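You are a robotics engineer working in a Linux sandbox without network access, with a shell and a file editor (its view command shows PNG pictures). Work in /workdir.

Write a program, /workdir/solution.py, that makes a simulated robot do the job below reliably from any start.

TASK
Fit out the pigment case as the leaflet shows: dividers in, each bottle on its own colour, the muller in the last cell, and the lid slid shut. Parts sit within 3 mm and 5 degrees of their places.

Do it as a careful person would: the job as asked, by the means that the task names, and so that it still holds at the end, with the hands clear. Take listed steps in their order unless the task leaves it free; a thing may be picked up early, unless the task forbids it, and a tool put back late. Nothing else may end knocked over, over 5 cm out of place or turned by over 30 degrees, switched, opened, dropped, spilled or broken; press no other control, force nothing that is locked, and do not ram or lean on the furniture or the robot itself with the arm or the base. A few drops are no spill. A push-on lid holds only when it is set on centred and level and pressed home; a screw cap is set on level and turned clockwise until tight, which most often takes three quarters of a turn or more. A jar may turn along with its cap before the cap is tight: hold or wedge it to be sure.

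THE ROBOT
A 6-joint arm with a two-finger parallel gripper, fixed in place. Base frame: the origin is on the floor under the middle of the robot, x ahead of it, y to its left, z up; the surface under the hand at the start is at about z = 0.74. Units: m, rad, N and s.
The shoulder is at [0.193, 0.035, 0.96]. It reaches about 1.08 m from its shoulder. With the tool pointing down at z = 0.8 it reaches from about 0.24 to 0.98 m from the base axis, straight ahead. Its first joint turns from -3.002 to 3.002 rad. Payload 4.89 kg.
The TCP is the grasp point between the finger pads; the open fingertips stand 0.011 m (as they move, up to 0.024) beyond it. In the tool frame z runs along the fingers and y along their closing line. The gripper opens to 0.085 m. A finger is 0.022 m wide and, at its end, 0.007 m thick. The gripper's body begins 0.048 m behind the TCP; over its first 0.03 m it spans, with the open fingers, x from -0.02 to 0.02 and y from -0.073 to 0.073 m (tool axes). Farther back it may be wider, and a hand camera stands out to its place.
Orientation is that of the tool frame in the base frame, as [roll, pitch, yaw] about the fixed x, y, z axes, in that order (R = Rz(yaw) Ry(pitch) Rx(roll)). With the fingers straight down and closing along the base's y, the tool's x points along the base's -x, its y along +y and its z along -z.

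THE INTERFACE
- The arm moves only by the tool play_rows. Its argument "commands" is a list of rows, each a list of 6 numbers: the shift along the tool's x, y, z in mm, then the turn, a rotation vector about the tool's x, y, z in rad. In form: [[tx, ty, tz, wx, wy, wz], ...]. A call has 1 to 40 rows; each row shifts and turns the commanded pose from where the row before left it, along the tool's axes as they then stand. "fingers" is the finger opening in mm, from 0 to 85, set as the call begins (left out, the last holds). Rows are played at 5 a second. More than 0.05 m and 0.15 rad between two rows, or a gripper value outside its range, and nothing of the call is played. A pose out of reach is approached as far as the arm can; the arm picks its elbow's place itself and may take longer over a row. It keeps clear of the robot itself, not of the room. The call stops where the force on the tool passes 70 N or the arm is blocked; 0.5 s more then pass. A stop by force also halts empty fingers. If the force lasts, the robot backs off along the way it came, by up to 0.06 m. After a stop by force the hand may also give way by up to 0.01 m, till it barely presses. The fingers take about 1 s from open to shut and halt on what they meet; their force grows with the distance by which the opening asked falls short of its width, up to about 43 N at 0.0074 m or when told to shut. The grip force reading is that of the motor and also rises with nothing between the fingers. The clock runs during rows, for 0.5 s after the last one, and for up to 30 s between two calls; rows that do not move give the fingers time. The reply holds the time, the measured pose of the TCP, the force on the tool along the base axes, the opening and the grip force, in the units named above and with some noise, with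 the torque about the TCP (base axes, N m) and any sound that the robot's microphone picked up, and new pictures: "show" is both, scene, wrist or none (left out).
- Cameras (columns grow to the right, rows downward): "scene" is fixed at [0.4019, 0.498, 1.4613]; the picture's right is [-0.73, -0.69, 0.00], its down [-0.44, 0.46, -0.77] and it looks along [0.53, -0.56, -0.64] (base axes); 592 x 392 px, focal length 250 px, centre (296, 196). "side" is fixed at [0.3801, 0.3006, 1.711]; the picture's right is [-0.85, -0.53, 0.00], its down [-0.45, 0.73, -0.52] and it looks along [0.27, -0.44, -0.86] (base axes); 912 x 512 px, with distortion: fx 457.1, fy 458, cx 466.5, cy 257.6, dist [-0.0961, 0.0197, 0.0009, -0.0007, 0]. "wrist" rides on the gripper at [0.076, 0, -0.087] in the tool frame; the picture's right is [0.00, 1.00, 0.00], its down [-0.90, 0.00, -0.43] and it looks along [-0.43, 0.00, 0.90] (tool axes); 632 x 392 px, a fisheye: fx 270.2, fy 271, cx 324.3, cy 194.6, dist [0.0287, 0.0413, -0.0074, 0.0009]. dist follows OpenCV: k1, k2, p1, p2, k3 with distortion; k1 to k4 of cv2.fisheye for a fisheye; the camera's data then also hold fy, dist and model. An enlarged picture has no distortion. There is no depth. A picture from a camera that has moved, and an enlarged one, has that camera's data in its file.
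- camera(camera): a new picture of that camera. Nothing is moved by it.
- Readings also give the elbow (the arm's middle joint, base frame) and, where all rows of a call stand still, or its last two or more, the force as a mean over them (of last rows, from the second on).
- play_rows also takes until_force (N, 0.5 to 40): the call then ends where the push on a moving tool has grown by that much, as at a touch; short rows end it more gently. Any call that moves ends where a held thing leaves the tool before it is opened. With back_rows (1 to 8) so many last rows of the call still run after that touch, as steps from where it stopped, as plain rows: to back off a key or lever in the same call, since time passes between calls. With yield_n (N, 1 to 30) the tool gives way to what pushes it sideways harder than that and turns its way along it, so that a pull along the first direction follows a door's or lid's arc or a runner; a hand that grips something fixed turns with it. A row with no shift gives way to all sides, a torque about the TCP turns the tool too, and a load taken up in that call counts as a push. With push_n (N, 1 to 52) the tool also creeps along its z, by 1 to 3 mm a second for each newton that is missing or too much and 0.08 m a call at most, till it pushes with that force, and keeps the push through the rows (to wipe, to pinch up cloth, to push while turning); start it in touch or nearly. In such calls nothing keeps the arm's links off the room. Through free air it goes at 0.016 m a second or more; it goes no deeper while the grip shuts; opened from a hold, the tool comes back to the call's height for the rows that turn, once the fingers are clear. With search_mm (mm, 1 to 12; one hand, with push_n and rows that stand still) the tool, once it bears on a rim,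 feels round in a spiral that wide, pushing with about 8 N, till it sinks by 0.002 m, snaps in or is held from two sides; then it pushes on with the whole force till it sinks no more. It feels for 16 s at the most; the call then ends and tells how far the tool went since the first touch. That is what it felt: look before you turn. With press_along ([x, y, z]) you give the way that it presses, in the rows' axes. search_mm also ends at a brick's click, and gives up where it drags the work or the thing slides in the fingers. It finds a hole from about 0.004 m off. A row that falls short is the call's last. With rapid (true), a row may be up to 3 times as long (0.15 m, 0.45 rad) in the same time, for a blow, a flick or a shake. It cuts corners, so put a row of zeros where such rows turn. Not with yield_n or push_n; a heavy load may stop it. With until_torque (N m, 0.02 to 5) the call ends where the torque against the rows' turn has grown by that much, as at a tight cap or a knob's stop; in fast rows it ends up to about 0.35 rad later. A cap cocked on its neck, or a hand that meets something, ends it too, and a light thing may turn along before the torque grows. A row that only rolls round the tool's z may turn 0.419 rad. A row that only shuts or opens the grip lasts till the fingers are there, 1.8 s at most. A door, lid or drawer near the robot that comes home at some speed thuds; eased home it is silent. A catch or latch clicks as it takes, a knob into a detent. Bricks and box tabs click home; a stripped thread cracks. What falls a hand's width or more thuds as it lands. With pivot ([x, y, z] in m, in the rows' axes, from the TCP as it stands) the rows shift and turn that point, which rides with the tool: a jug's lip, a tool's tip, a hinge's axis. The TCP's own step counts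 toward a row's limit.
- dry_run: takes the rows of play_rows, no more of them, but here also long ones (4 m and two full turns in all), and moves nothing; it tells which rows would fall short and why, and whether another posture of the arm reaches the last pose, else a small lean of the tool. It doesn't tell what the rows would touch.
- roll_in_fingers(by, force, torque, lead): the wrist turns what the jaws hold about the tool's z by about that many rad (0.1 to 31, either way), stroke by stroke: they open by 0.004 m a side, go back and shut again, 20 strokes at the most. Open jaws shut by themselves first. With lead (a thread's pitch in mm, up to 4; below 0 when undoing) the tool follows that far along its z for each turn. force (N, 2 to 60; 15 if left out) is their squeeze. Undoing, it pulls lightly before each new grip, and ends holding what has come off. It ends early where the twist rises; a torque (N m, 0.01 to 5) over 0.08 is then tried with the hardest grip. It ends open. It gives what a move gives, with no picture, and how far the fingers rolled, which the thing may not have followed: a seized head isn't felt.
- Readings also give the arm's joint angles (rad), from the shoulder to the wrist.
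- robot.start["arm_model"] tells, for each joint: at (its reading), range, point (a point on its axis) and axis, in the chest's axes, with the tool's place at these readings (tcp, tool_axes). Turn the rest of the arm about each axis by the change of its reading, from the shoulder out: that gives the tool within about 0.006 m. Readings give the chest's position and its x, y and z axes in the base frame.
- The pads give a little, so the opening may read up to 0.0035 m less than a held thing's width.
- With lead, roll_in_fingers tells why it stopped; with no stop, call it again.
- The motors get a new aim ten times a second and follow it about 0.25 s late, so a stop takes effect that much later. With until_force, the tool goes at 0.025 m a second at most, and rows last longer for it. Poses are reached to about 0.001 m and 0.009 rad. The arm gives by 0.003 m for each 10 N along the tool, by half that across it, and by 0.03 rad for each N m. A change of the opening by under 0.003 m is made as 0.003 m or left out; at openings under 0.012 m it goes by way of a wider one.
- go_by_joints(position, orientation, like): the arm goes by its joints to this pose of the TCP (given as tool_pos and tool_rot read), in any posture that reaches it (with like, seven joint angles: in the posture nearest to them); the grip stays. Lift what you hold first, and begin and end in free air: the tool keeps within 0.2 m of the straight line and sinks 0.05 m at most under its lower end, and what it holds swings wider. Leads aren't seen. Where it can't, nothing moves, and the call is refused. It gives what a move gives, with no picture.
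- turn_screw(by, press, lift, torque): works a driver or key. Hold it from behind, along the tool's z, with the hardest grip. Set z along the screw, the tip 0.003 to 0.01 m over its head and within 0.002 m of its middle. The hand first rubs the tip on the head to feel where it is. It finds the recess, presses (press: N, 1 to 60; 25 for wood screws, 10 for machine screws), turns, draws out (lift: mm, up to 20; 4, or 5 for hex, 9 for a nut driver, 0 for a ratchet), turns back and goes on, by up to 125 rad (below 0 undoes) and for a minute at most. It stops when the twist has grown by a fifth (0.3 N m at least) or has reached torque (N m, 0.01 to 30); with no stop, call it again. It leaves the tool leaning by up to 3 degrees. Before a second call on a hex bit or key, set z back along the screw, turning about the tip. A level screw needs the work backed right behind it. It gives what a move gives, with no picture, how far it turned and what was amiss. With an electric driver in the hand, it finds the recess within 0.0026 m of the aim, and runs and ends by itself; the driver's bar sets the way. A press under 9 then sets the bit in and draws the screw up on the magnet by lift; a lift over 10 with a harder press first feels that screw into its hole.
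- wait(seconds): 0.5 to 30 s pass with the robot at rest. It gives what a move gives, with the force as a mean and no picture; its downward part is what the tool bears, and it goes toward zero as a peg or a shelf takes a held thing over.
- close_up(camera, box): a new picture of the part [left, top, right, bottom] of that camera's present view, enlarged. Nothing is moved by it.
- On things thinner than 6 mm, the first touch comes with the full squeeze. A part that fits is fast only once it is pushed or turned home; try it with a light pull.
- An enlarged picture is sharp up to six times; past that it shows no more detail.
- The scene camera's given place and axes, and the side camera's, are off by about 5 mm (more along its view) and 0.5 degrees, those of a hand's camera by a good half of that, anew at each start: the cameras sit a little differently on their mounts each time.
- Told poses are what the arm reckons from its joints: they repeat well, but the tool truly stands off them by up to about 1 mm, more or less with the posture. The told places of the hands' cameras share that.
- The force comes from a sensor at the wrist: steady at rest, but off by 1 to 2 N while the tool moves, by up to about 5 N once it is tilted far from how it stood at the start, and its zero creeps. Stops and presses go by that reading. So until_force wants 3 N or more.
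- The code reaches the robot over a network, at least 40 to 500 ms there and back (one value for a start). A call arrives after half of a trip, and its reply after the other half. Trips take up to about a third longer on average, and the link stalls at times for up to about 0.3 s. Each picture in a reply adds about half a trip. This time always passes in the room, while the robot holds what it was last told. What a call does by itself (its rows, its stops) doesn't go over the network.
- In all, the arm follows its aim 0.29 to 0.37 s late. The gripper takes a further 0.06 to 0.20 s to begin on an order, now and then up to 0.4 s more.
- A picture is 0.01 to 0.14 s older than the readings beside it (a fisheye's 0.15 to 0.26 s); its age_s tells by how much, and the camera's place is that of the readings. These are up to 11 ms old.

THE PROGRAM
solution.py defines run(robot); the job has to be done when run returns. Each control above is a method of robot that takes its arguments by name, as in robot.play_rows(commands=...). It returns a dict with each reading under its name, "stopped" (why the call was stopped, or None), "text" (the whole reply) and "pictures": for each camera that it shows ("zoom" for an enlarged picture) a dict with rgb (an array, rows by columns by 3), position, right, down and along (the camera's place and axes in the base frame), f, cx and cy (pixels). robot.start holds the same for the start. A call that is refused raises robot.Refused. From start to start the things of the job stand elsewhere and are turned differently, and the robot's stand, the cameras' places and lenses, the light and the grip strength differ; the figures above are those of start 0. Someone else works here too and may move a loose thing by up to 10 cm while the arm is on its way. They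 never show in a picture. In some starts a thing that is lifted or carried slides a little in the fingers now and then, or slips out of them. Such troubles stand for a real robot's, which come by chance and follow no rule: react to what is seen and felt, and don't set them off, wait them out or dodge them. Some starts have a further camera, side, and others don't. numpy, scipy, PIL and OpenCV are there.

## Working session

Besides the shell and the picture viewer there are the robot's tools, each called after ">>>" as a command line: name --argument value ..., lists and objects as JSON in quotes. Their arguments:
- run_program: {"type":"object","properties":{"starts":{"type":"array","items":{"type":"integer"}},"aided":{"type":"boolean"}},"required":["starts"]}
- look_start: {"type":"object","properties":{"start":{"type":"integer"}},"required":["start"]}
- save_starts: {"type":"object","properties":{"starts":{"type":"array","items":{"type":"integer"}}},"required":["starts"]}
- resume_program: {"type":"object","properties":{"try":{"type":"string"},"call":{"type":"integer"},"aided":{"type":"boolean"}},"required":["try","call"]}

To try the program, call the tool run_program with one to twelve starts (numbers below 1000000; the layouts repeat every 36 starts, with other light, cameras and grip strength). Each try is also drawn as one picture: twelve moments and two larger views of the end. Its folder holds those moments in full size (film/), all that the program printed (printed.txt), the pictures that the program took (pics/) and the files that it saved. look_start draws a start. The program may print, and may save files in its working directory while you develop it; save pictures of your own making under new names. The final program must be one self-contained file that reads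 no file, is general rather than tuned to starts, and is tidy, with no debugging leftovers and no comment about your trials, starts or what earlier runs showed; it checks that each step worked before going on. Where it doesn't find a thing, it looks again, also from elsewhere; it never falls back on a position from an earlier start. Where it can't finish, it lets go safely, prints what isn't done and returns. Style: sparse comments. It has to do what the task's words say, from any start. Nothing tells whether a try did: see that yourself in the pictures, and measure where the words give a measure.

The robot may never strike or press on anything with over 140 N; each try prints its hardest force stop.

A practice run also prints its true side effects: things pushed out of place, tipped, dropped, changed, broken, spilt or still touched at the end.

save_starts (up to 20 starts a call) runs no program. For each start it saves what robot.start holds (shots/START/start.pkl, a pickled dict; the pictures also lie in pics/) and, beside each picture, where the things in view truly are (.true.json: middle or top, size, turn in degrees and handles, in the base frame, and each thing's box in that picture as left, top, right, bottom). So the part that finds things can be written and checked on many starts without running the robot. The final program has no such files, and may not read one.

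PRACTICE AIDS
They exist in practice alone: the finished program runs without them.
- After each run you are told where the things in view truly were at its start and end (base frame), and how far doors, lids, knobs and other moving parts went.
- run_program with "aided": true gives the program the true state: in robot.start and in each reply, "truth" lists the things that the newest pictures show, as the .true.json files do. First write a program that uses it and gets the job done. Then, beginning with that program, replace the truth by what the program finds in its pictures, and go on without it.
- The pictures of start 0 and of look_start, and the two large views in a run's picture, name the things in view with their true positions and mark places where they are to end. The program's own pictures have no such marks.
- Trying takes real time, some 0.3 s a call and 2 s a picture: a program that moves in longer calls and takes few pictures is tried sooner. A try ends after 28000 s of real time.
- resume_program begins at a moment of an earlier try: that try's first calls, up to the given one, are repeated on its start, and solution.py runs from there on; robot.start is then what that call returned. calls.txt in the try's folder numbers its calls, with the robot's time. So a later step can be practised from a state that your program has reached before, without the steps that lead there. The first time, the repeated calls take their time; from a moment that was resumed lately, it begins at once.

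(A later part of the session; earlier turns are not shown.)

```bash
cd /workdir && cat src/d_arm.py src/e_bench.py
```

```text
class Arm:
    """The robot's moves, in terms of tool poses."""

    def __init__(self, robot):
        self.robot = robot
        self.mount, self.lean = np.eye(4), np.eye(4)
        self.note(robot.start)
        self.aim = self.pose
        self.lens = View(robot.start["pictures"]["wrist"], self.pose, self.gap, self.mount, self.lean)
        self.camera = inv(self.pose) @ self.lens.told
        model = robot.start["arm_model"]
        point, axis, tcp = (np.array(model[key]) for key in ("point", "axis", "tcp"))
        wrist = point[5] + axis[5] * ((tcp - point[5]) @ axis[5])
        self.base = point[0] + robot.start["chest position"]
        self.side = (point[5] - point[0]) @ axis[1]
        self.length = sum(norm(np.cross(point[j] - point[i], axis[1])) for i, j in ((1, 3), (3, 4)))
        self.link, self.hand = norm(wrist - point[5]), norm(tcp - wrist)

    def call(self, name, **arguments):
        try:
            return getattr(self.robot, name)(**arguments)
        except self.robot.Refused as refusal:
            raise Trouble(f"{name} was refused: {refusal}") from refusal

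    def note(self, reply):
        self.reply = reply
        rotation = turn(Rotation.from_euler("xyz", reply["tool_rot"]).as_rotvec())
        self.pose = shift(*reply["tool_pos"]) @ self.lean @ rotation
        self.gap = reply["finger_gap"]
        self.force = np.array(reply.get("mean force", reply["contact_force"]))
        self.torque = np.array(reply["ft_torque"])

    def correct(self, mount, lean):
        self.aim = leant(self.aim, lean @ inv(self.lean))
        self.mount, self.lean = mount, lean
        self.note(self.reply)

    def posture(self, pose):
        """How far the arm is stretched, the last joint's angle, the arm's heading and its wrist's points."""
        along = pose[:3, 2]
        wrist = pose[:3, 3] - self.hand * along - self.base
        heading = np.arctan2(wrist[1], wrist[0]) - np.arcsin(min(1, self.side / norm(wrist[:2])))
        across = np.array([-np.sin(heading), np.cos(heading), 0])
        link = unit(np.cross(along, across))
        joint = wrist - self.link * link
        roll = np.arctan2(link @ pose[:3, 1], -link @ pose[:3, 0])
        points = [wrist, wrist + 0.05 * along, joint, joint - 0.07 * across, joint - 0.14 * across]
        return norm(joint - self.side * across), roll, heading, self.base + points

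    def reaches(self, pose, spare=4 * MM):
        stretch, roll, heading, points = self.posture(pose)
        outward, sideways, up = turn(Z * heading)[:3, :3].T @ pose[:3, 2]
        off_stand = 0.24 + 0.65 * max(0, self.base[2] - points[2, 2])
        return (off_stand < stretch < self.length - spare and abs(roll) < 2.85 and abs(sideways) < 0.93
                and np.arctan2(outward, -up) > -32 * DEG)

    def outward(self, point):
        return unit((point - self.base) * (X + Y))

    def between(self, start, goal):
        """The way between two poses, as a function of 0..1, that keeps the last joint in its range."""
        ends = []
        for pose in (start, goal):
            _, roll, heading, _ = self.posture(pose)
            tilt = swing(-Z, pose[:3, 2])
            x = tilt[:3, :3].T @ pose[:3, 0]
            near = heading + np.pi - roll
            ends.append(np.r_[pose[:3, 3], rotvec(tilt), near + wrap(np.arctan2(x[1], x[0]) - near)])

        def at(share):
            state = ends[0] + (ends[1] - ends[0]) * share
            return nudge(state[:6]) @ down(state[6])

        change = ends[1] - ends[0]
        return at, norm(change[:3]), norm(change[3:6]) + abs(change[6])

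    def steps(self, goals, pace):
        poses = [self.aim]
        for goal in goals:
            at, way, angle = self.between(poses[-1], goal)
            count = max(1, int(np.ceil(way / pace)), int(np.ceil(angle / 0.14)))
            sizes = [0.25, 0.6, *[1] * count, 0.6, 0.25] if way / count > 0.012 or angle > 0.2 else [1] * count
            poses += [at(share) for share in np.cumsum(sizes) / np.sum(sizes)]
        return poses

    def move(self, *goals, pace=0.04, gap=None, feel=None, **options):
        """Goes through the poses. With feel (N) it ends at a touch, and tells whether it did."""
        poses = self.steps(goals, pace)
        rows = [(six_of(inv(a) @ b) * [1000, 1000, 1000, 1, 1, 1]).tolist()
                for a, b in itertools.pairwise(leant(pose, inv(self.lean)) for pose in poses)]
        if gap is not None:
            options["fingers"] = float(gap / MM)
        if feel:
            options["until_force"] = feel
        for begin in range(0, len(rows), 38):
            end = min(begin + 38, len(rows))
            self.note(self.call("play_rows", commands=rows[begin:end] + [[0] * 6] * 2, **options))
            stopped = self.reply["stopped"]
            if feel and stopped and "as was asked" in stopped:
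                way = unit(poses[end][:3, 3] - poses[begin][:3, 3])
                nearest = min(poses[begin:end + 1], key=lambda pose: norm(pose[:3, 3] - self.pose[:3, 3]))
                self.aim = shift(*way * (way @ (self.pose[:3, 3] - nearest[:3, 3]))) @ nearest
                return True
            if stopped or "out of reach" in self.reply["text"]:
                self.aim = self.pose
                raise Trouble(stopped or "a move fell short")
            self.aim = poses[end]
        if not feel:
            self.aim = self.aim @ nudge(0.25 * six_of(inv(self.aim) @ self.pose))
        return False

    def wipe(self, shifts, push):
        """Goes through the shifts with the force reading held at push (N) from below."""
        try:
            self.move(*[way @ self.aim for way in shifts], pace=0.0045, feel=7,
                      push_n=float(max(1, push)), press_along=(-self.aim[2, :3]).tolist())
        finally:
            self.aim = placed(self.aim, self.pose[:3, 3])

    def grip(self, gap):
        self.note(self.call("play_rows", commands=[[0] * 6] * 4, fingers=float(gap / MM)))

    def rest(self):
        self.note(self.call("wait", seconds=0.5))

    def picture(self, point=None, half=0.0):
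        """The hand camera's whole view, or an enlarged one that spans half around a point."""
        if point is None:
            picture = self.call("camera", camera="wrist")["pictures"]["wrist"]
        else:
            self.lens.pose = self.pose @ self.camera
            size = np.array(self.lens.rgb.shape[1::-1])
            radius = min(np.arctan(half / norm(point - self.lens.eye)) * self.lens.focal[0], size[1] / 2)
            middle = np.clip(self.lens.project(point), 20, size - 20)
            reach = np.minimum(radius, np.minimum(middle, size - middle))
            frame = np.r_[middle - reach, middle + reach].astype(int).tolist()
            picture = self.call("close_up", camera="wrist", box=frame)["pictures"]["zoom"]
        return View(picture, self.pose, self.gap, self.mount, self.lean)


RACKS = [shift(0, -0.145, -0.005)] + [shift(0.345, y, -0.005) for y in (-0.02, 0.03, 0.08)]
RACK_HALVES = (0.07, 0.04, 0.04, 0.04)
LID_REST = shift(0.29, -0.12, 0.003)
WORK_BOARD = box((-0.37, 0.43), (-0.19, 0.11), (-1, BOARD))
LEAFLET = box((-0.182, 0.242), (-0.003, 0.15), (0, 0.305), shift(0, 0.124, TABLE) @ turn(-X * 28 * DEG))
WALLS = [box((0.67, 2), (-2, 2), (-1, 2)), box((-2, 2), (0.34, 2), (-1, 2))]
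RAILS = [box((-half, half), (side * 0.0031, side * 0.0121), (-0.003, 0.009), rack)
         for rack, half in zip(RACKS, RACK_HALVES) for side in (-1, 1)]
WHOLE_CASE = box((-0.124, 0.124), (-0.071, 0.071), (BOARD, RIM))
BATTENS = [box((x - 0.004, x + 0.004), (-0.045, 0.045), (-0.011, -0.003), LID_REST) for x in (-0.07, 0.07)]
CLEATS = [box((x * 0.087, x * 0.124), (y * 0.034, y * 0.071), (BOARD, 0)) for x in (-1, 1) for y in (-1, 1)]
NOTHING = np.zeros((0, 3))


def low_fixtures():
    """The table, the board, the case with its corner blocks, and the racks, in the case's frame."""
    (ix, iy), (ox, oy) = INNER, OUTER
    return [box((-2, 2), (-2, 2), (-1, TABLE)), WORK_BOARD, box((-ox, ox), (-oy, oy), (-1, 0)),
            box((-ox, ox), (iy, oy), (0, RIM)), box((-ox, ox), (-oy, -iy), (0, RIM)),
            box((-ox, -ix), (-oy, oy), (0, RIM)), box((ix, ox), (-oy, oy), (0, SILL)), *RAILS, *BATTENS, *CLEATS,
            *[box((-half, half), (-0.004, 0.004), (-0.003, 0), rack) for rack, half in zip(RACKS, RACK_HALVES)]]


@lru_cache(maxsize=None)
def hand_points(gap_mm):
    return np.concatenate([wire(block, 0.005 if i < 4 else 0.018) for i, block in enumerate(hand_boxes(gap_mm * MM))])


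def rack_outline(pose, half):
    points, tangents = joined([line((-half, y, 0.009), (half, y, 0.009)) for y in (-0.0121, -0.0031, 0.0031, 0.0121)])
    return lambda eye: (apply(pose, points), tangents)


class Seat(NamedTuple):
    """A part's pose in the case's frame, the shift that clears it, how high it may stop, edges to aim by,
    and whether the part is merely laid there."""
    pose: np.ndarray
    out: np.ndarray = Z * 0.014
    slack: float = 0.012
    outline: object = None
    rough: bool = False


class Part:
    """A loose part. Its pose is None while it is held or lost; last is where it was last known."""

    def __init__(self, name, shape, paint, home, racks=()):
        self.name, self.shape, self.paint, self.home = name, shape, paint, home
        self.racks = racks
        self.pose = self.last = None
        self.done = False

    @property
    def middle(self):
        return apply(self.pose, self.shape.middle)

    def lose(self):
        self.last, self.pose = self.middle, None


class Bench:
    """What stands on the table, and free ways over it."""

    def __init__(self, arm, case):
        self.arm, self.case = arm, case
        self.fixtures = low_fixtures()
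        self.spans = np.array([corners(block)[[0, -1]] for block in self.fixtures])
        self.parts = []
        self.balked = []
        self.cast, self.table_tint, self.light = np.zeros(2), np.zeros(2), 0.0

    def others(self, part):
        return [other for other in self.parts if other is not part and other.pose is not None]

    def missing(self):
        return [part for part in self.parts if part.pose is None]

    def room(self, points, ignore=None, most=0.03):
        """The least distance from the points to anything, up to most."""
        local = apply(inv(self.case), points)
        gaps = [distance(block, local) for block in (LEAFLET, *WALLS)]
        low = local[:, 2] < RIM + most
        if low.any():
            least, greatest = local[low].min(0) - most, local[low].max(0) + most
            gaps += [distance(self.fixtures[i], local[low])
                     for i in np.flatnonzero(((self.spans[:, 0] < greatest) & (self.spans[:, 1] > least)).all(1))]
        for part in self.others(ignore):
            near = points[norm(points - part.middle) < part.shape.size + most]
            gaps += [part.shape.distance(apply(inv(part.pose), near))] if len(near) else []
        return min(most, *map(np.min, gaps))

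    def clearance(self, pose, gap, ignore=None, load=NOTHING):
        """The least room that the wrist, the hand and its load have."""
        hand = apply(pose, np.r_[hand_points(round(gap / MM)), load])
        return min(self.room(self.arm.posture(pose)[3], ignore, 0.11) - 0.075, self.room(hand, ignore))

    def screens(self, part, pose):
        """The boxes that may hide some of the part at this pose."""
        owners = [(self.case, self.fixtures[3:])]
        owners += [(other.pose, other.shape.blocks) for other in self.others(part)]
        blocks = [(frame @ where, half) for frame, blocks in owners for where, half in blocks]
        return [block for block in blocks if distance(block, pose[:3, 3]) < part.shape.size + 0.06]

    def is_free(self, part, pose):
        middle = apply(pose, part.shape.middle)
        return all(other.shape is not part.shape or norm(middle - other.middle) > 0.02 for other in self.others(part))

    def admits(self, part, pose, overlap):
        return self.is_free(part, pose) and self.room(apply(pose, part.shape.core), part) > -overlap

    def is_home(self, part, pose):
        if pose is None:
            return False
        off, middle = inv(self.case @ part.home.pose) @ pose, part.shape.middle
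        square = min(off[2, 2], abs(off[0, 0]) if part.racks else 1)
        return norm(apply(off, middle) - middle) < (3 if part.racks else 4) * MM and square > np.cos(5 * DEG)

    def clear_of(self, seat, pose):
        return shift(*self.case[:3, :3] @ seat.out) @ pose

    def rested(self, shape, pose, way=Z):
        """The pose moved along a way till the shape lies on the board or the table."""
        points = apply(inv(self.case) @ pose, shape.skin)
        over_board = distance(WORK_BOARD, points * [1, 1, 0] + Z * (BOARD - MM)) < 0
        return shift(*way / way[2] * (np.where(over_board, BOARD, TABLE) - points[:, 2]).max()) @ pose

    def rise(self, points, most):
        """How far the points must rise to lie on the fixtures under them, walls apart."""
        points = apply(inv(self.case), points)[:, None]
        rises = self.spans[:, 1, 2] - points[..., 2]
        under = ((self.spans[:, 0] < points) & (points < self.spans[:, 1]))[..., :2].all(2)
        return rises[under & (rises < most)].max(initial=-1)

    def settled(self, shape, pose):
        """A level pose put exactly on what it all but rests on."""
        points = apply(pose, shape.skin)
        rise = self.rise(points[points[:, 2] < points[:, 2].min() + MM], 3.5 * MM)
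        return shift(z=rise * (rise > -3.5 * MM)) @ pose

    def propped(self, shape, pose):
        """A leaning divider rolled a little about its length, till it lies as low as it can."""
        trials = [pose @ shift(*shape.middle) @ turn(X * roll * DEG) @ shift(*-shape.middle) for roll in range(-18, 19)]
        trials = [shift(z=self.rise(apply(trial, shape.sides), 5 * MM)) @ trial for trial in trials]
        return min(trials, key=lambda trial: apply(trial, shape.middle)[2])

    def rests(self, part, pose):
        """Poses near this one in which the part would lie still, and whether they differ only slightly."""
        shape, wood = part.shape, part.paint == "wood"
        up = max(pose[:3, 2], *[side * pose[:3, 1] * wood for side in (-1, 1)], key=itemgetter(2))
        about = shift(*apply(pose, shape.middle))
        level = about @ swing(up, Z) @ inv(about) @ pose
        askew = norm(apply(level, shape.skin) - apply(pose, shape.skin)).max()
        if up[2] > 0.93:
            yield self.settled(shape, shift(z=min(0, 2 * MM - askew)) @ level), askew < 2.4 * MM
        if wood and abs(pose[2, 1]) > 0.5:
            propped = self.propped(shape, pose)
            if abs(apply(propped, shape.middle)[2] - about[2, 3] + MM) < 3 * MM:
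                yield propped, False

    def overhead(self, pose, load=NOTHING, rise=0.0):
        """A reachable pose above this one, with the hand and its load higher than the case."""
        lowest = apply(pose, np.r_[hand_points(round(self.arm.gap / MM)), load])[:, 2].min()
        pose = shift(z=max(0, self.case[2, 3] + RIM + 0.02 + rise - lowest)) @ pose
        for _ in range(40):
            if self.arm.posture(pose)[0] < self.arm.length - 6 * MM:
                break
            pose = shift(*-0.004 * self.arm.outward(pose[:3, 3])) @ pose
        return pose

    def travel(self, goal, load=NOTHING, gap=None):
        """Up, across and down to the goal; load holds points of what is carried, in the tool's frame."""
        arm = self.arm
        for rise, inward in itertools.product((0, 0.04, 0.1, 0.18), (0, 0.03, 0.08, 0.15)):
            start, end = self.overhead(arm.aim, load, rise), self.overhead(goal, load, rise)
            at, _, angle = arm.between(start, end)
            turn_first = len(load) and angle > 1 and not rise
            halfway = self.overhead(placed(end, at(0.5)[:3, 3]) if turn_first else at(0.5), load, rise)
            halfway = shift(*-inward * arm.outward(halfway[:3, 3])) @ halfway
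            stops = [start, halfway, end] if inward or turn_first else [start, end]
            way = [arm.between(a, b)[0](share) for a, b in itertools.pairwise(stops) for share in np.arange(1, 13) / 12]
            width = max(arm.gap, gap or 0)
            need = min(0.012, self.clearance(start, width, load=load) - 2 * MM)
            if all(arm.posture(pose)[0] < arm.length - 2 * MM and self.clearance(pose, width, load=load) > need
                   for pose in way):
                if width > arm.gap + 0.005 and start[2, 3] > arm.aim[2, 3]:
                    arm.move(stops.pop(0))
                stops = [b for a, b in itertools.pairwise([arm.aim, *stops, goal]) if not np.allclose(a, b)]
                arm.move(*stops or [goal], pace=0.03 if len(load) else 0.045, gap=gap)
                return
        raise NoWay("no free way for the hand")

    def face(self, point, away, slant=15, aside=0.0):
        """Brings the camera over a point, slanted and turned as far as reach and room need. Gives the slant."""
        arm, out = self.arm, self.arm.outward(point)
        hinge = np.cross(out, Z) * DEG
        point = point + aside * np.cross(Z, out)
        for angle, spin in itertools.product(sorted(range(5, 70, 5), key=lambda angle: abs(angle - slant)), (0, 50, -50)):
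            pose = down(np.arctan2(-out[1], -out[0]) + spin * DEG)
            pose = turn(hinge * max(0, angle - 20 * np.cos(spin * DEG))) @ pose
            pose = placed(pose, point + away * turn(hinge * angle)[:3, 2] - pose[:3, :3] @ arm.camera[:3, 3])
            if arm.reaches(pose, 0.01) and self.clearance(pose, 0.05) > 0.025:
                self.travel(pose, gap=0.03)
                return angle
        raise NoWay("a place cannot be looked at")


def find_case(arm):
    """Looks for the case, sets the camera right on it, and returns the bench."""
    height = TABLE_HEIGHT - TABLE
    heading = np.arctan2(*arm.outward(arm.pose[:3, 3])[1::-1])
    headings = sorted((-0.9, -0.25, 0.25, 0.75), key=lambda angle: abs(angle - heading)) + [-1.45, 1.35]
    for radius, angle in itertools.product((0.6, 0.48), headings):
        lookout = shift(*arm.base[:2], height + 0.38) @ turn(Z * angle) @ shift(radius) @ down(np.pi)
        arm.move(placed(arm.aim, [*arm.aim[:2, 3], lookout[2, 3]]), lookout, gap=0.085)
        view = arm.picture()
        case = spot_case(view, height)
        if case is None:
            continue
        bench = Bench(arm, case)
        bench.face(case[:3, 3], 0.3, 10)
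        view = arm.picture(apply(case, Z * 0.03), 0.16)
        nearer = spot_case(view, height)
        if nearer is None:
            continue
        bench.case, _ = fit(case_outline, nearer, [view], [0.01, 0.01, 0.002, 1e-6, 1e-6, 0.05], (8, 4, 2))
        views = [view]
        for x, y, yaw, tilt in ((0.07, -0.02, -90, 0), (-0.07, -0.02, -90, 0), (-0.12, -0.03, -170, 20),
                                (0, -0.05, -190, -20), (0, -0.12, -90, 15), (0.12, -0.03, -10, 20),
                                (0, 0.0, 10, -20)):
            pose = bench.case @ down(yaw * DEG) @ turn(-Y * tilt * DEG)
            pose = placed(pose, apply(bench.case, [x, y, 0.25]) - pose[:3, :3] @ arm.camera[:3, 3])
            bench.travel(bench.overhead(pose), gap=0.085)
            views.append(arm.picture(apply(bench.case, Z * 0.04), 0.14))
        try:
            mount, lean, bench.case = calibrate(views, bench.case)
        except Trouble:
            continue
        arm.correct(mount, lean)
        return bench
    raise Trouble("the case is not found")
```

```bash
cd /workdir && cat src/f_find.py
```

```text
# Logarithms of red and of blue over green, in white light.
PIGMENTS = {"ultramarine": (-0.13, 0.6), "malachite": (-0.48, -0.28), "yellow ochre": (0.24, -0.9),
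            "cinnabar": (0.75, -0.2), "violet earth": (0.31, 0.47)}
MATERIALS = {"grey": (0, 0), "board": (0.07, -0.125), "cork": (0.16, -0.3), "walnut": (0.24, -0.145)}


def tint_of(rgb):
    tone = np.log(rgb + 8)
    return tone[..., ::2] - tone[..., 1:2]


def lightness(rgb):
    return np.log(rgb + 8).mean(-1)


def learn_light(bench, view):
    """Takes the colour cast and the brightness from the board, and the table's tint from the strip before it."""
    xs = np.arange(-0.35, 0.1, 0.005)
    strips = [view.plan_view(bench.case @ shift(z=height), xs, np.arange(y, y + 0.08, 0.005))
              for y, height in ((-0.18, BOARD), (-0.29, TABLE))]
    board, table = (flat[seen] for flat, seen in strips)
    bench.cast = np.median(tint_of(board), 0) - MATERIALS["board"]
    bench.table_tint = np.median(tint_of(table), 0) - bench.cast
    bench.light = np.median(lightness(board))


def is_wood(bench, rgb):
    tinted = (np.abs(tint_of(rgb) - bench.cast - (0.15, -0.39)) < (0.085, 0.18)).all(-1)
    return tinted & (lightness(rgb) > bench.light - 0.9)


def materials(bench, rgb):
    """For each material, where it is the likeliest."""
    known = [*MATERIALS.items(), ("table", bench.table_tint)]
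    known += [(name, np.multiply(tint, depth)) for name, tint in PIGMENTS.items() for depth in (0.55, 1, 1.6)]
    nearest = cKDTree([value for _, value in known]).query(tint_of(rgb) - bench.cast)[1]
    names = np.array([name for name, _ in known])
    return {name: (names == name)[nearest] for name in set(names)} | {"wood": is_wood(bench, rgb)}


class Chart:
    """A view laid out flat over the table and sorted by material."""
    STEP, LEVEL = 1.5 * MM, 0.01

    def __init__(self, bench, view, centre, half, skip=()):
        self.bench, self.view = bench, view
        self.frame = bench.case @ shift(*apply(inv(bench.case), centre)[:2] - half, self.LEVEL)
        span = np.arange(0, 2 * half, self.STEP)
        flat, seen = view.plan_view(self.frame, span, span)
        flat = cv2.GaussianBlur(flat, (0, 0), 0.7)
        self.seen = seen.astype(np.float32)
        self.open = np.zeros_like(self.seen)
        self.paint(self.open, self.pixels(apply(bench.case, rectangle((-0.53, 0.62), (-0.45, 0.32), TABLE)[0])), 1)
        for block in (LEAFLET, *RAILS, *BATTENS, *skip):
            self.paint(self.open, self.pixels(apply(bench.case, np.maximum(wire(block, 0.01), (-1, -1, TABLE)))), 0)
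        self.layers = {name: mask * self.seen for name, mask in materials(bench, flat).items()}
        light, ground = lightness(flat), self.layers["board"] + self.layers["table"]
        light -= (cv2.blur(light * ground, (71, 71)) + 0.01 * np.median(light)) / (cv2.blur(ground, (71, 71)) + 0.01)
        for name, low, high in (("chalk white", 0.2, 9), ("vine black", -9, -0.15), ("muller", -0.5, 0.55)):
            self.layers[name] = self.layers["grey"] * np.clip(1 + np.minimum(light - low, high - light) / 0.3, 0, 1)
        self.outside = {name: layer * self.open for name, layer in self.layers.items()}

    def pixels(self, points):
        points, eye = apply(inv(self.frame), points), apply(inv(self.frame), self.view.eye)
        return (eye + (points - eye) * eye[2] / np.maximum(eye[2] - points[..., 2:], 0.02))[..., :2] / self.STEP

    @staticmethod
    def paint(image, pixels, value):
        cv2.fillConvexPoly(image, cv2.convexHull((pixels * 8).round().astype(np.int32)), value, shift=3)

    def seeds(self, part):
        """How much of the part's colour gathers where, apart from the parts that are known."""
        layer = self.outside[part.paint].copy()
        for other in self.bench.others(part):
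            self.paint(layer, self.pixels(apply(other.pose, other.shape.skin)), 0)
        worth = cv2.GaussianBlur(layer, (0, 0), 8) - 0.8 * cv2.blur(layer, (61, 61))
        for _ in range(4):
            _, best, _, where = cv2.minMaxLoc(worth)
            if best > 0.12:
                yield best, apply(self.frame, np.r_[where, 0] * self.STEP)
            cv2.circle(worth, where, 26, 0, -1)

    def match(self, part, pose, play=14):
        """Slides the part over the table to where its colours agree best: the agreement and the pose."""
        patches = [(part.paint if name == "own" else name, apply(pose, points))
                   for name, points in part.shape.patches.items() if len(points)]
        patches.sort(key=lambda patch: -norm(patch[1].mean(0) - self.view.eye))
        drawn = [np.clip(self.pixels(points), -100, len(self.seen) + 100) for _, points in patches]
        low, high = (np.concatenate(drawn).min(0) - 4).astype(int), (np.concatenate(drawn).max(0) + 5).astype(int)
        labels = np.zeros((high - low)[::-1], np.uint8)
        for i, pixels in enumerate(drawn):
            self.paint(labels, pixels - low, i + 1)

        def total(layer, mask):
            crop = cv2.warpAffine(layer, np.c_[np.eye(2), play - low], tuple(high - low + 2 * play))
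            return cv2.matchTemplate(crop, mask.astype(np.float32), cv2.TM_CCORR)

        def share(layer, mask):
            return total(layer, mask) / np.maximum(total(self.seen, mask), 0.7 * mask.sum() + 1)

        ring = (cv2.dilate(labels, np.ones((5, 5))) > 0) & (labels == 0)
        weights = np.sqrt(np.bincount(labels.ravel(), minlength=len(patches) + 1)[1:])
        score = sum(weight * share(self.layers[name], labels == i + 1) for i, ((name, _), weight)
                    in enumerate(zip(patches, weights))) / weights.sum()
        score -= share(self.outside[part.paint], ring)
        _, best, _, where = cv2.minMaxLoc(score)
        return best, shift(*self.frame[:3, :2] @ np.subtract(where, play) * self.STEP) @ pose

    def guesses(self, part):
        """Poses at which the colours suggest the part, with their scores, the best first."""
        shape, bench, trials = part.shape, self.bench, []
        for (_, seed), (rank, family) in itertools.product(self.seeds(part), enumerate(shape.rests)):
            ray = self.view.eye - seed
            poses = [placed(bench.case @ rest, seed) @ shift(*-shape.middle) for rest in family]
            stages = [[bench.rested(shape, pose, ray) for pose in poses]]
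            if not in_sight(seed[None], self.view.eye, [(bench.case @ WHOLE_CASE[0], WHOLE_CASE[1])])[0]:
                stages += [shift(*ray * (height - self.LEVEL) / ray[2]) @ poses for height in (0.026, 0.043, 0.06, 0.08)]
            for stage in stages:
                best = sorted((self.match(part, pose) for pose in stage), key=first)[-2:]
                trials += [(score - 0.025 * rank, pose) for score, pose in best
                           if score - 0.025 * rank > 0.3 and bench.admits(part, pose, 0.008)]
        return sorted(trials, key=first, reverse=True)

    def sightings(self, part):
        """Scores and points that are worth a closer look."""
        found = []
        spots = [(score, apply(pose, part.shape.middle)) for score, pose in self.guesses(part)]
        for score, point in spots if part.shape.rests else self.seeds(part):
            if all(norm(point - other) > part.shape.size + 0.005 for _, other in found):
                found.append((score, point))
        return found


class Strokes:
    """The straight edges of wood in an enlarged view."""

    def __init__(self, bench, view):
        self.view = view
        shades = [120 * view.tone[..., 0] - 420, 400 * (view.tone[..., 0] - view.tone[..., 2])]
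        found = [cv2.createLineSegmentDetector().detect(np.clip(shade, 0, 255).astype(np.uint8))[0] for shade in shades]
        found = [rows for rows in found if rows is not None]
        if not found:
            raise NoWay("a picture shows no edges")
        ends = np.concatenate(found).reshape(-1, 2, 2)
        run = ends[:, 1] - ends[:, 0]
        spots = ends[:, :1] + run[:, None] * np.linspace(0.1, 0.9, 9)[:, None]
        across = unit(run[:, None, ::-1] * [1, -1])
        sides = np.array([sample(view.rgb, spots + across * k) for k in (-3, 3)]).mean(2)
        clear = is_wood(bench, sides).any(0) & (norm(np.log(sides[0] + 20) - np.log(sides[1] + 20)) > 0.1)
        length = norm(run) * view.shows(spots).mean(1) * clear
        self.maps = np.full((8, *view.free.shape), 1, np.uint8)
        for (a, b), way in zip(ends[length > 8].round().astype(int), self.way(run[length > 8])):
            for k in (np.floor(way), np.ceil(way)):
                cv2.line(self.maps[int(k) % 8], a, b, 0)
        self.maps = np.exp([-cv2.distanceTransform(each, cv2.DIST_L2, 3) / 5 for each in self.maps])
        self.maps = np.maximum(self.maps, 0.25 * (view.free == 0))
        self.wood = is_wood(bench, np.exp(view.tone) - 20).astype(np.float32)
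        longest = ends[np.argsort(-length)[:24]]
        self.rays = np.insert((longest - view.centre) / view.focal, 2, 1, -1) @ view.pose[:3, :3].T

    @staticmethod
    def way(run):
        return np.arctan2(run[..., 1], run[..., 0]) * 8 / np.pi

    def crossed(self, other):
        """The ends in space of the edges that both views may be showing."""
        planes = np.cross(other.rays[:, 0], other.rays[:, 1])
        depth = planes @ (other.view.eye - self.view.eye) / (self.rays @ planes.T + 1e-12)
        return (self.view.eye + self.rays * depth.transpose(2, 0, 1)[..., None]).reshape(-1, 2, 3)

    def support(self, starts, ends):
        """How well each of these lines in space lies on the view's edges."""
        a, b = self.view.project(starts), self.view.project(ends)
        spots = (a + (b - a) * np.linspace(0.05, 0.95, 10)[:, None, None]).round().astype(int)
        x, y = np.clip(spots, 0, np.subtract(self.view.free.shape[::-1], 1)).transpose(2, 0, 1)
        return self.maps[self.way(b - a).round().astype(int) % 8, y, x].mean(0)


def divider_guesses(bench, views, part):
    """Poses at which a face of the divider has straight edges all round, in all the views."""
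    strokes = [Strokes(bench, view) for view in views]
    length, thickness, height = np.ptp(part.shape.skin, axis=0)

    def support(starts, ends):
        return np.mean([each.support(starts, ends) for each in strokes], 0)

    edges = np.concatenate([one.crossed(other) for one, other in itertools.permutations(strokes, 2)])
    level, span = edges[..., 2] - bench.case[2, 3], norm(edges[:, 1] - edges[:, 0])
    likely = (level.min(1) > TABLE - 0.005) & (level.min(1) < 0.1) & (span < length + 0.006)
    edges = edges[np.argsort(-likely.astype(float) * support(edges[:, 0], edges[:, 1]) ** 3 * span)[:100]]
    start, end = np.concatenate([edges, edges[:, ::-1]]).repeat(36, 0).transpose(1, 0, 2)
    along, roll = unit(end - start), np.arange(len(start))[:, None] * 10 * DEG
    flat = unit(np.cross(along, Z))
    up = flat * np.cos(roll) + np.cross(along, flat) * np.sin(roll)
    ring = [start, start + along * length, start + along * length + up * height, start + up * height]
    scores = sum(weight * support(ring[i - 1], ring[i]) for i, weight in enumerate((1, 2, 1, 2)))
    inside = np.array([start + along * length * k / 13 + up * height * (k % 3 + 1) / 4 for k in range(1, 13)])
    scores += 3 * np.mean([sample(each.wood, each.view.project(inside)) for each in strokes], (0, 1))
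    middles, poses = np.mean(ring, 0), []
    for _ in range(40):
        i = scores.argmax()
        apart = np.abs((middles - middles[i]) @ np.c_[along[i], np.cross(up[i], along[i]), up[i]])
        scores[(apart < (0.03, 0.007, 0.007)).all(1) & (np.abs(up @ up[i]) > 0.9)] = 0
        pose = shift(*middles[i])
        pose[:3, :3] = np.c_[along[i], np.cross(up[i], along[i]), up[i]]
        pose = pose @ shift(y=thickness / 2 * np.sign(pose[:3, 1] @ (middles[i] - views[0].eye)))
        if bench.admits(part, pose @ shift(z=-height / 2), 0.005):
            poses += [pose @ turn(X * angle) @ shift(z=-height / 2) for angle in (0, np.pi)]
    return poses[:16]


class Look:
    """Close pictures of one place, from stations (more slant, offset to the side) or else from where the hand is.
    The stations differ a little after each failure."""

    def __init__(self, bench, point, half, stations=((10, -0.07), (10, 0.07), (15, -0.02))):
        self.bench, self.point, self.charts, slant = bench, point, [], 0
        change = np.sin(np.multiply((2.4, 1.1), len(bench.balked))) * (6, 0.03)
        for station in stations or [None]:
            if station:
                slant = bench.face(point, 0.24, *change + station + (slant, 0))
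            self.charts.append(Chart(bench, bench.arm.picture(point, half), point, half + 0.05))
        self.views = [chart.view for chart in self.charts]

    def colour(self, part, pose, play=1):
        if part.paint != "wood":
            return np.mean([chart.match(part, pose, play)[0] for chart in self.charts])
        points, screens, wood = apply(pose, part.shape.face), self.bench.screens(part, pose), []
        for view in self.views:
            pixels = view.project(points)
            seen = view.shows(pixels) & in_sight(points, view.eye, screens)
            if abs(unit(view.eye - points[0]) @ pose[:3, 1]) > 0.12:
                wood += list(is_wood(self.bench, np.exp(sample(view.tone, pixels)) - 20)[seen])
        return (sum(wood) + 1.5 * (len(self.views) == 1)) / (len(wood) + 3)

    def notches(self, shape, pose):
        """How clearly a divider's notches stand out from the wood beside them."""
        spots = apply(pose, shape.notches[:, None] + np.outer([0, -0.007, 0.007], X))
        tones = np.array([sample(view.tone, view.project(spots)) for view in self.views])
        return np.minimum(norm(tones[:, :, 1:] - tones[:, :, :1]).min(-1), 0.5).mean()

    def confirm(self, part, pose, play=3 * MM):
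        """How sure it is that the part is near this pose (1 or more will do), and its exact pose."""
        shape, bench, angle, stereo = part.shape, self.bench, 1.5 * play / part.shape.size, len(self.views) > 1
        screens, reaches = bench.screens(part, pose), (2 * play / MM, play / MM, 1.2, 1.2)
        spread = [play, play, play] + [angle] * 3 if stereo else [play, play, 0.3 * MM, 0.01, 0.01, angle]
        pose, edges = refit(shape, pose, self.views, spread, reaches, screens=screens)
        for rest, slight in bench.rests(part, pose) if edges > 0.4 else []:
            spread = [play, play, (0.1 if slight else 1) * MM, 1e-5, 1e-5, angle]
            seen, share = refit(shape, rest, self.views, spread, (2, 1.2), screens=screens)
            if slight or stereo and share > edges - 0.1:
                pose = shift(z=rest[2, 3] - seen[2, 3]) @ seen
                break
        colour = self.colour(part, pose)
        self.note = (round(float(colour), 2), round(edges, 2))
        return min((colour + 3 * edges) / 2.5, colour / 0.3) * bench.admits(part, pose, 3.5 * MM), pose

    def find(self, part, hints=()):
        """The part's exact pose, or None."""
        bench = self.bench
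        seats = [bench.case @ seat.pose for seat in (part.home, *part.racks)]
        hints = [*hints, *[pose for pose in seats if norm((pose[:3, 3] - self.point)[:2]) < 0.06]]
        if part.paint == "wood":
            alike = [apply(bench.case, corners((where, half + MM))) for where, half in RAILS + BATTENS]
            alike += [apply(other.pose, other.shape.skin) for other in bench.others(part) if other.paint == "wood"]
            for view, points in itertools.product(self.views, alike):
                view.hide(points)
            poses = divider_guesses(bench, self.views, part)
        else:
            poses = [pose for chart in self.charts for _, pose in chart.guesses(part)[:20]]
            poses = poses[:2] + sorted(poses[2:], key=lambda pose: -self.colour(part, pose, 2))[:6]
        found = []
        for i, guess in enumerate([*hints, *poses]):
            sure, pose = self.confirm(part, guess)
            if sure >= 1:
                notches = self.notches(part.shape, pose) if part.paint == "wood" else 0
                found.append((sure + 0.3 * notches + 0.05 * (i < len(hints)), pose))
        return max(found, key=first, default=(0, None))[1]
```

```bash
cd /workdir && cat src/g_plan.py
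```

```text
def opening(width, extra=0.005):
    return max(width + extra, 0.014)


def on_track(pose, seat):
    """Whether a shift along its length is all that lies between an upright pose and a seat."""
    off = inv(seat) @ pose
    return norm(off[1:3, 3]) < 4 * MM and abs(off[0, 0]) > 0.998 and off[2, 2] > 0.98


def strain(bench, poses):
    """How awkward the first of these tool poses is, the more so if it has failed; infinite unless all are reached."""
    arm, tool = bench.arm, poses[0]
    if tool[2, 2] > -0.35 or not all(arm.reaches(pose, 1.5 * MM) for pose in poses):
        return np.inf
    stretch, roll = arm.posture(tool)[:2]
    failures = sum((norm((tool - other).T) < [0.35, 0.35, 0.2, 0.015]).all() for other in bench.balked)
    return 0.1 * abs(roll) + 3 * (1 + tool[2, 2]) + 0.003 / (arm.length - stretch) + 0.5 * failures ** 3


def best_seat(bench, part, hold, gap, seats, limit=np.inf, back=0.0):
    """Of the seats, in all the ways the part can stand there, the easiest for a tool at hold in its frame."""
    trials = []
    for seat in seats:
        for pose in part.shape.alike(seat.pose):
            tool = bench.case @ pose @ hold
            if abs(tool[2, 1]) > (0.72 if back or part.racks or seat.rough else 0.06):
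                continue
            poses = [tool, shift(z=4 * MM) @ bench.clear_of(seat, tool)] + [tool @ shift(z=-back)] * bool(back)
            cost = strain(bench, poses) + 3 * norm(tool[:3, 3] - part.last) + (pose[2, 2] < 0.99)
            trials.append((cost, poses, seat._replace(pose=pose)))
    best = None
    for cost, poses, seat in sorted(trials, key=first):
        if cost >= limit:
            break
        total = cost
        for pose in poses:
            room = bench.clearance(pose, gap, part)
            total = max(total, cost + 0.012 / room - 0.8 if room > 1.2 * MM else np.inf)
            if total >= limit:
                break
        else:
            best, limit = seat, total
    return limit, best


def free_spots(bench, part, near, radius):
    """Level places with room around them, on the board or just before it, in the case's frame."""
    spots = []
    for x, y in itertools.product(np.arange(-0.33, 0.3, 0.03), (-0.28, -0.25, *np.arange(-0.15, 0.05, 0.03))):
        point = apply(bench.case, [x, y, 0])
        ring = np.concatenate([circle(point + Z * 0.02, r, 16)[0] for r in np.arange(0.01, radius, 0.02)])
        if bench.room(ring, part) > 0.02 and 0.45 < norm((point - bench.arm.base)[:2]) < 0.78:
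            spots.append((norm(point - near), x, y))
    chosen = []
    for _, x, y in sorted(spots):
        if all(np.hypot(x - spot[0], y - spot[1]) > 0.12 for spot in chosen):
            chosen.append((x, y, 0))
    return chosen[:3]


def stopovers(bench, part, pose):
    """Places where the part can be set down to be taken anew."""
    shape, case = part.shape, bench.case
    middle = apply(pose, shape.middle)
    if part.racks:
        free = [seat for seat in part.racks if bench.admits(part, case @ seat.pose, MM)]
        yield from ([seat] for seat in free if not on_track(pose, case @ seat.pose))
        yield [seat._replace(pose=seat.pose @ shift(-0.06)) for seat in free if shape is SHORT and on_track(pose, case @ seat.pose)]
        # Stood on end in a rack, a divider that lay flat can be taken by its faces.
        on_end = [shift(z=shape.skin[:, 0].max()) @ turn(Y * side * 90 * DEG) @ shift(*-shape.middle) for side in (-1, 1)]
        yield [seat._replace(pose=seat.pose @ way) for seat in free for way in on_end
               if seat.pose is RACKS[0] and abs(pose[2, 0]) < 0.9]
        flat = [turn(X * side * 90 * DEG) @ shift(*-shape.middle) for side in (-1, 1)]
        yield [Seat(inv(case) @ bench.rested(shape, case @ shift(*spot) @ way), rough=True)
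               for spot in free_spots(bench, part, middle, shape.size + 0.02) for way in flat if shape is not LID]
    else:
        spots = apply(case, free_spots(bench, part, middle, 0.06))
        # Set down a little askew, it still settles on its foot.
        leans = [np.eye(4)] + [turn(Z * yaw * DEG) @ turn(Y * 15 * DEG) for yaw in range(0, 360, 30) if pose[2, 2] < 0.3]
        yield [Seat(inv(case) @ bench.rested(shape, shift(*spot) @ lean)) for lean in leans for spot in spots]
        # Lying across the arm's direction it can be swung upright.
        tilt = turn(Y * max(90 * DEG, np.arccos(min(1, pose[2, 2])))) @ shift(*-shape.middle)
        across = [shift(*spot) @ swing(X, bench.arm.outward(spot)) @ turn(Z * yaw * DEG) @ tilt
                  for spot in spots for yaw in (-105, 105)]
        yield [Seat(inv(case) @ bench.rested(shape, way), rough=True) for way in across]


def plan(bench, part):
    """The grasp, the opening for it, the part's pose that it refers to and the seat to bring it to, or None."""
    part.last = part.middle
    here = [Seat(inv(bench.case) @ part.pose)]
    starts = []
    for grasp in part.shape.grasps_at(part.pose):
        limit = np.inf
        for extra, dislike in ((0.018, 0), (0.008, 1.5)):
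            limit, start = best_seat(bench, part, grasp.pose, opening(grasp.width, extra), here, limit - dislike, 0.02)
            if start:
                starts.append((grasp.cost + dislike + limit, grasp, opening(grasp.width, extra), bench.case @ start.pose))
    for seats in itertools.chain([[part.home]], stopovers(bench, part, part.pose)):
        best, least = None, np.inf
        for cost, grasp, gap, pose in sorted(starts, key=first):
            if cost < least:
                suited = [seat for seat in seats if grasp.use == "fit"
                          or (seat.rough if grasp.use == "lay" else on_track(pose, bench.case @ seat.pose))]
                more, seat = best_seat(bench, part, grasp.pose, opening(grasp.width), suited, least - cost)
                if seat:
                    best, least = (grasp, gap, pose, seat), cost + more
        if best:
            return best
    return None


def cheapest_path(toll, is_goal, farthest=45):
    """The cells of a grid from (0, 0) to a goal, or None. toll gives a cell's price, infinite if it is barred."""
    queue, tolls = [(0, [(0, 0)])], {(0, 0): 0}
    while queue:
        cost, path = heapq.heappop(queue)
        if len(path) > 3 and is_goal(path[-1]):
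            return path
        for x, y in itertools.product((-1, 0, 1), repeat=2):
            cell = path[-1][0] + x, path[-1][1] + y
            if cell not in tolls and len(path) < farthest:
                tolls[cell] = toll(cell)
                if tolls[cell] < np.inf:
                    heapq.heappush(queue, (cost + np.hypot(x, y) * tolls[cell], path + [cell]))
    return None


def plan_drag(bench, part):
    """For a part that cannot be taken: where shut fingers press on it, and shifts that lead to where it can."""
    arm, shape = bench.arm, part.shape
    skin, axis = apply(part.pose, shape.skin), part.pose[:3, 0 if part.racks else 2]
    yaw, top = np.arctan2(axis[1], axis[0]), skin[skin[:, 2] > skin[:, 2].max() - 0.004].mean(0)
    if part.racks and abs(part.pose[2, 1]) > 0.7:
        top = part.middle + Z * 0.005 - 0.025 * part.pose[2, 2] * part.pose[:3, 2] * (X + Y)
    overlap = min(0, bench.room(skin + Z * 2 * MM, part)) - MM

    def way(cell):
        return shift(*bench.case[:3, :2] @ cell * 6 * MM)

    def toll(tool, cell):
        room, tool = bench.room(apply(way(cell), skin) + Z * 2 * MM, part, 2 * MM), way(cell) @ tool
        free = room > overlap and arm.reaches(tool) and bench.clearance(tool, 0, part) > 1.2 * MM
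        return 7 - 3 * room / MM if free else np.inf

    @lru_cache(maxsize=None)
    def roomy(cell):
        points = apply(bench.rested(shape, way(cell) @ part.pose), shape.skin) + Z * 0.006
        astride = shift(*points.mean(0)[:2], points[:, 2].min() + fingertip(0.06))
        return bench.room(points, part) > 0.004 and any(
            arm.reaches(tool, 0.01) and bench.clearance(tool, 0.06, part) > 0.004
            for tool in (astride @ down(yaw), astride @ down(yaw + np.pi)))

    presses = []
    for x, tilt, spin in itertools.product((0, -0.035, 0.035) if part.racks else (0,), range(0, 50, 12), range(4)):
        tool = shift(*top + axis * x) @ turn(np.cross(arm.outward(top), Z) * tilt * DEG) @ down(yaw + spin * 90 * DEG)
        tool = tool @ shift(z=-fingertip(0) - 0.011 * np.tan(tilt * DEG))
        if toll(tool, (0, 0)) < np.inf:
            presses.append((30 * abs(x) + strain(bench, [tool]), tool))
    for _, tool in sorted(presses, key=first)[:12]:
        if path := cheapest_path(partial(toll, tool), roomy):
            return tool, [way(cell) for cell in path]
    raise NoWay("there is no way to take it")
```

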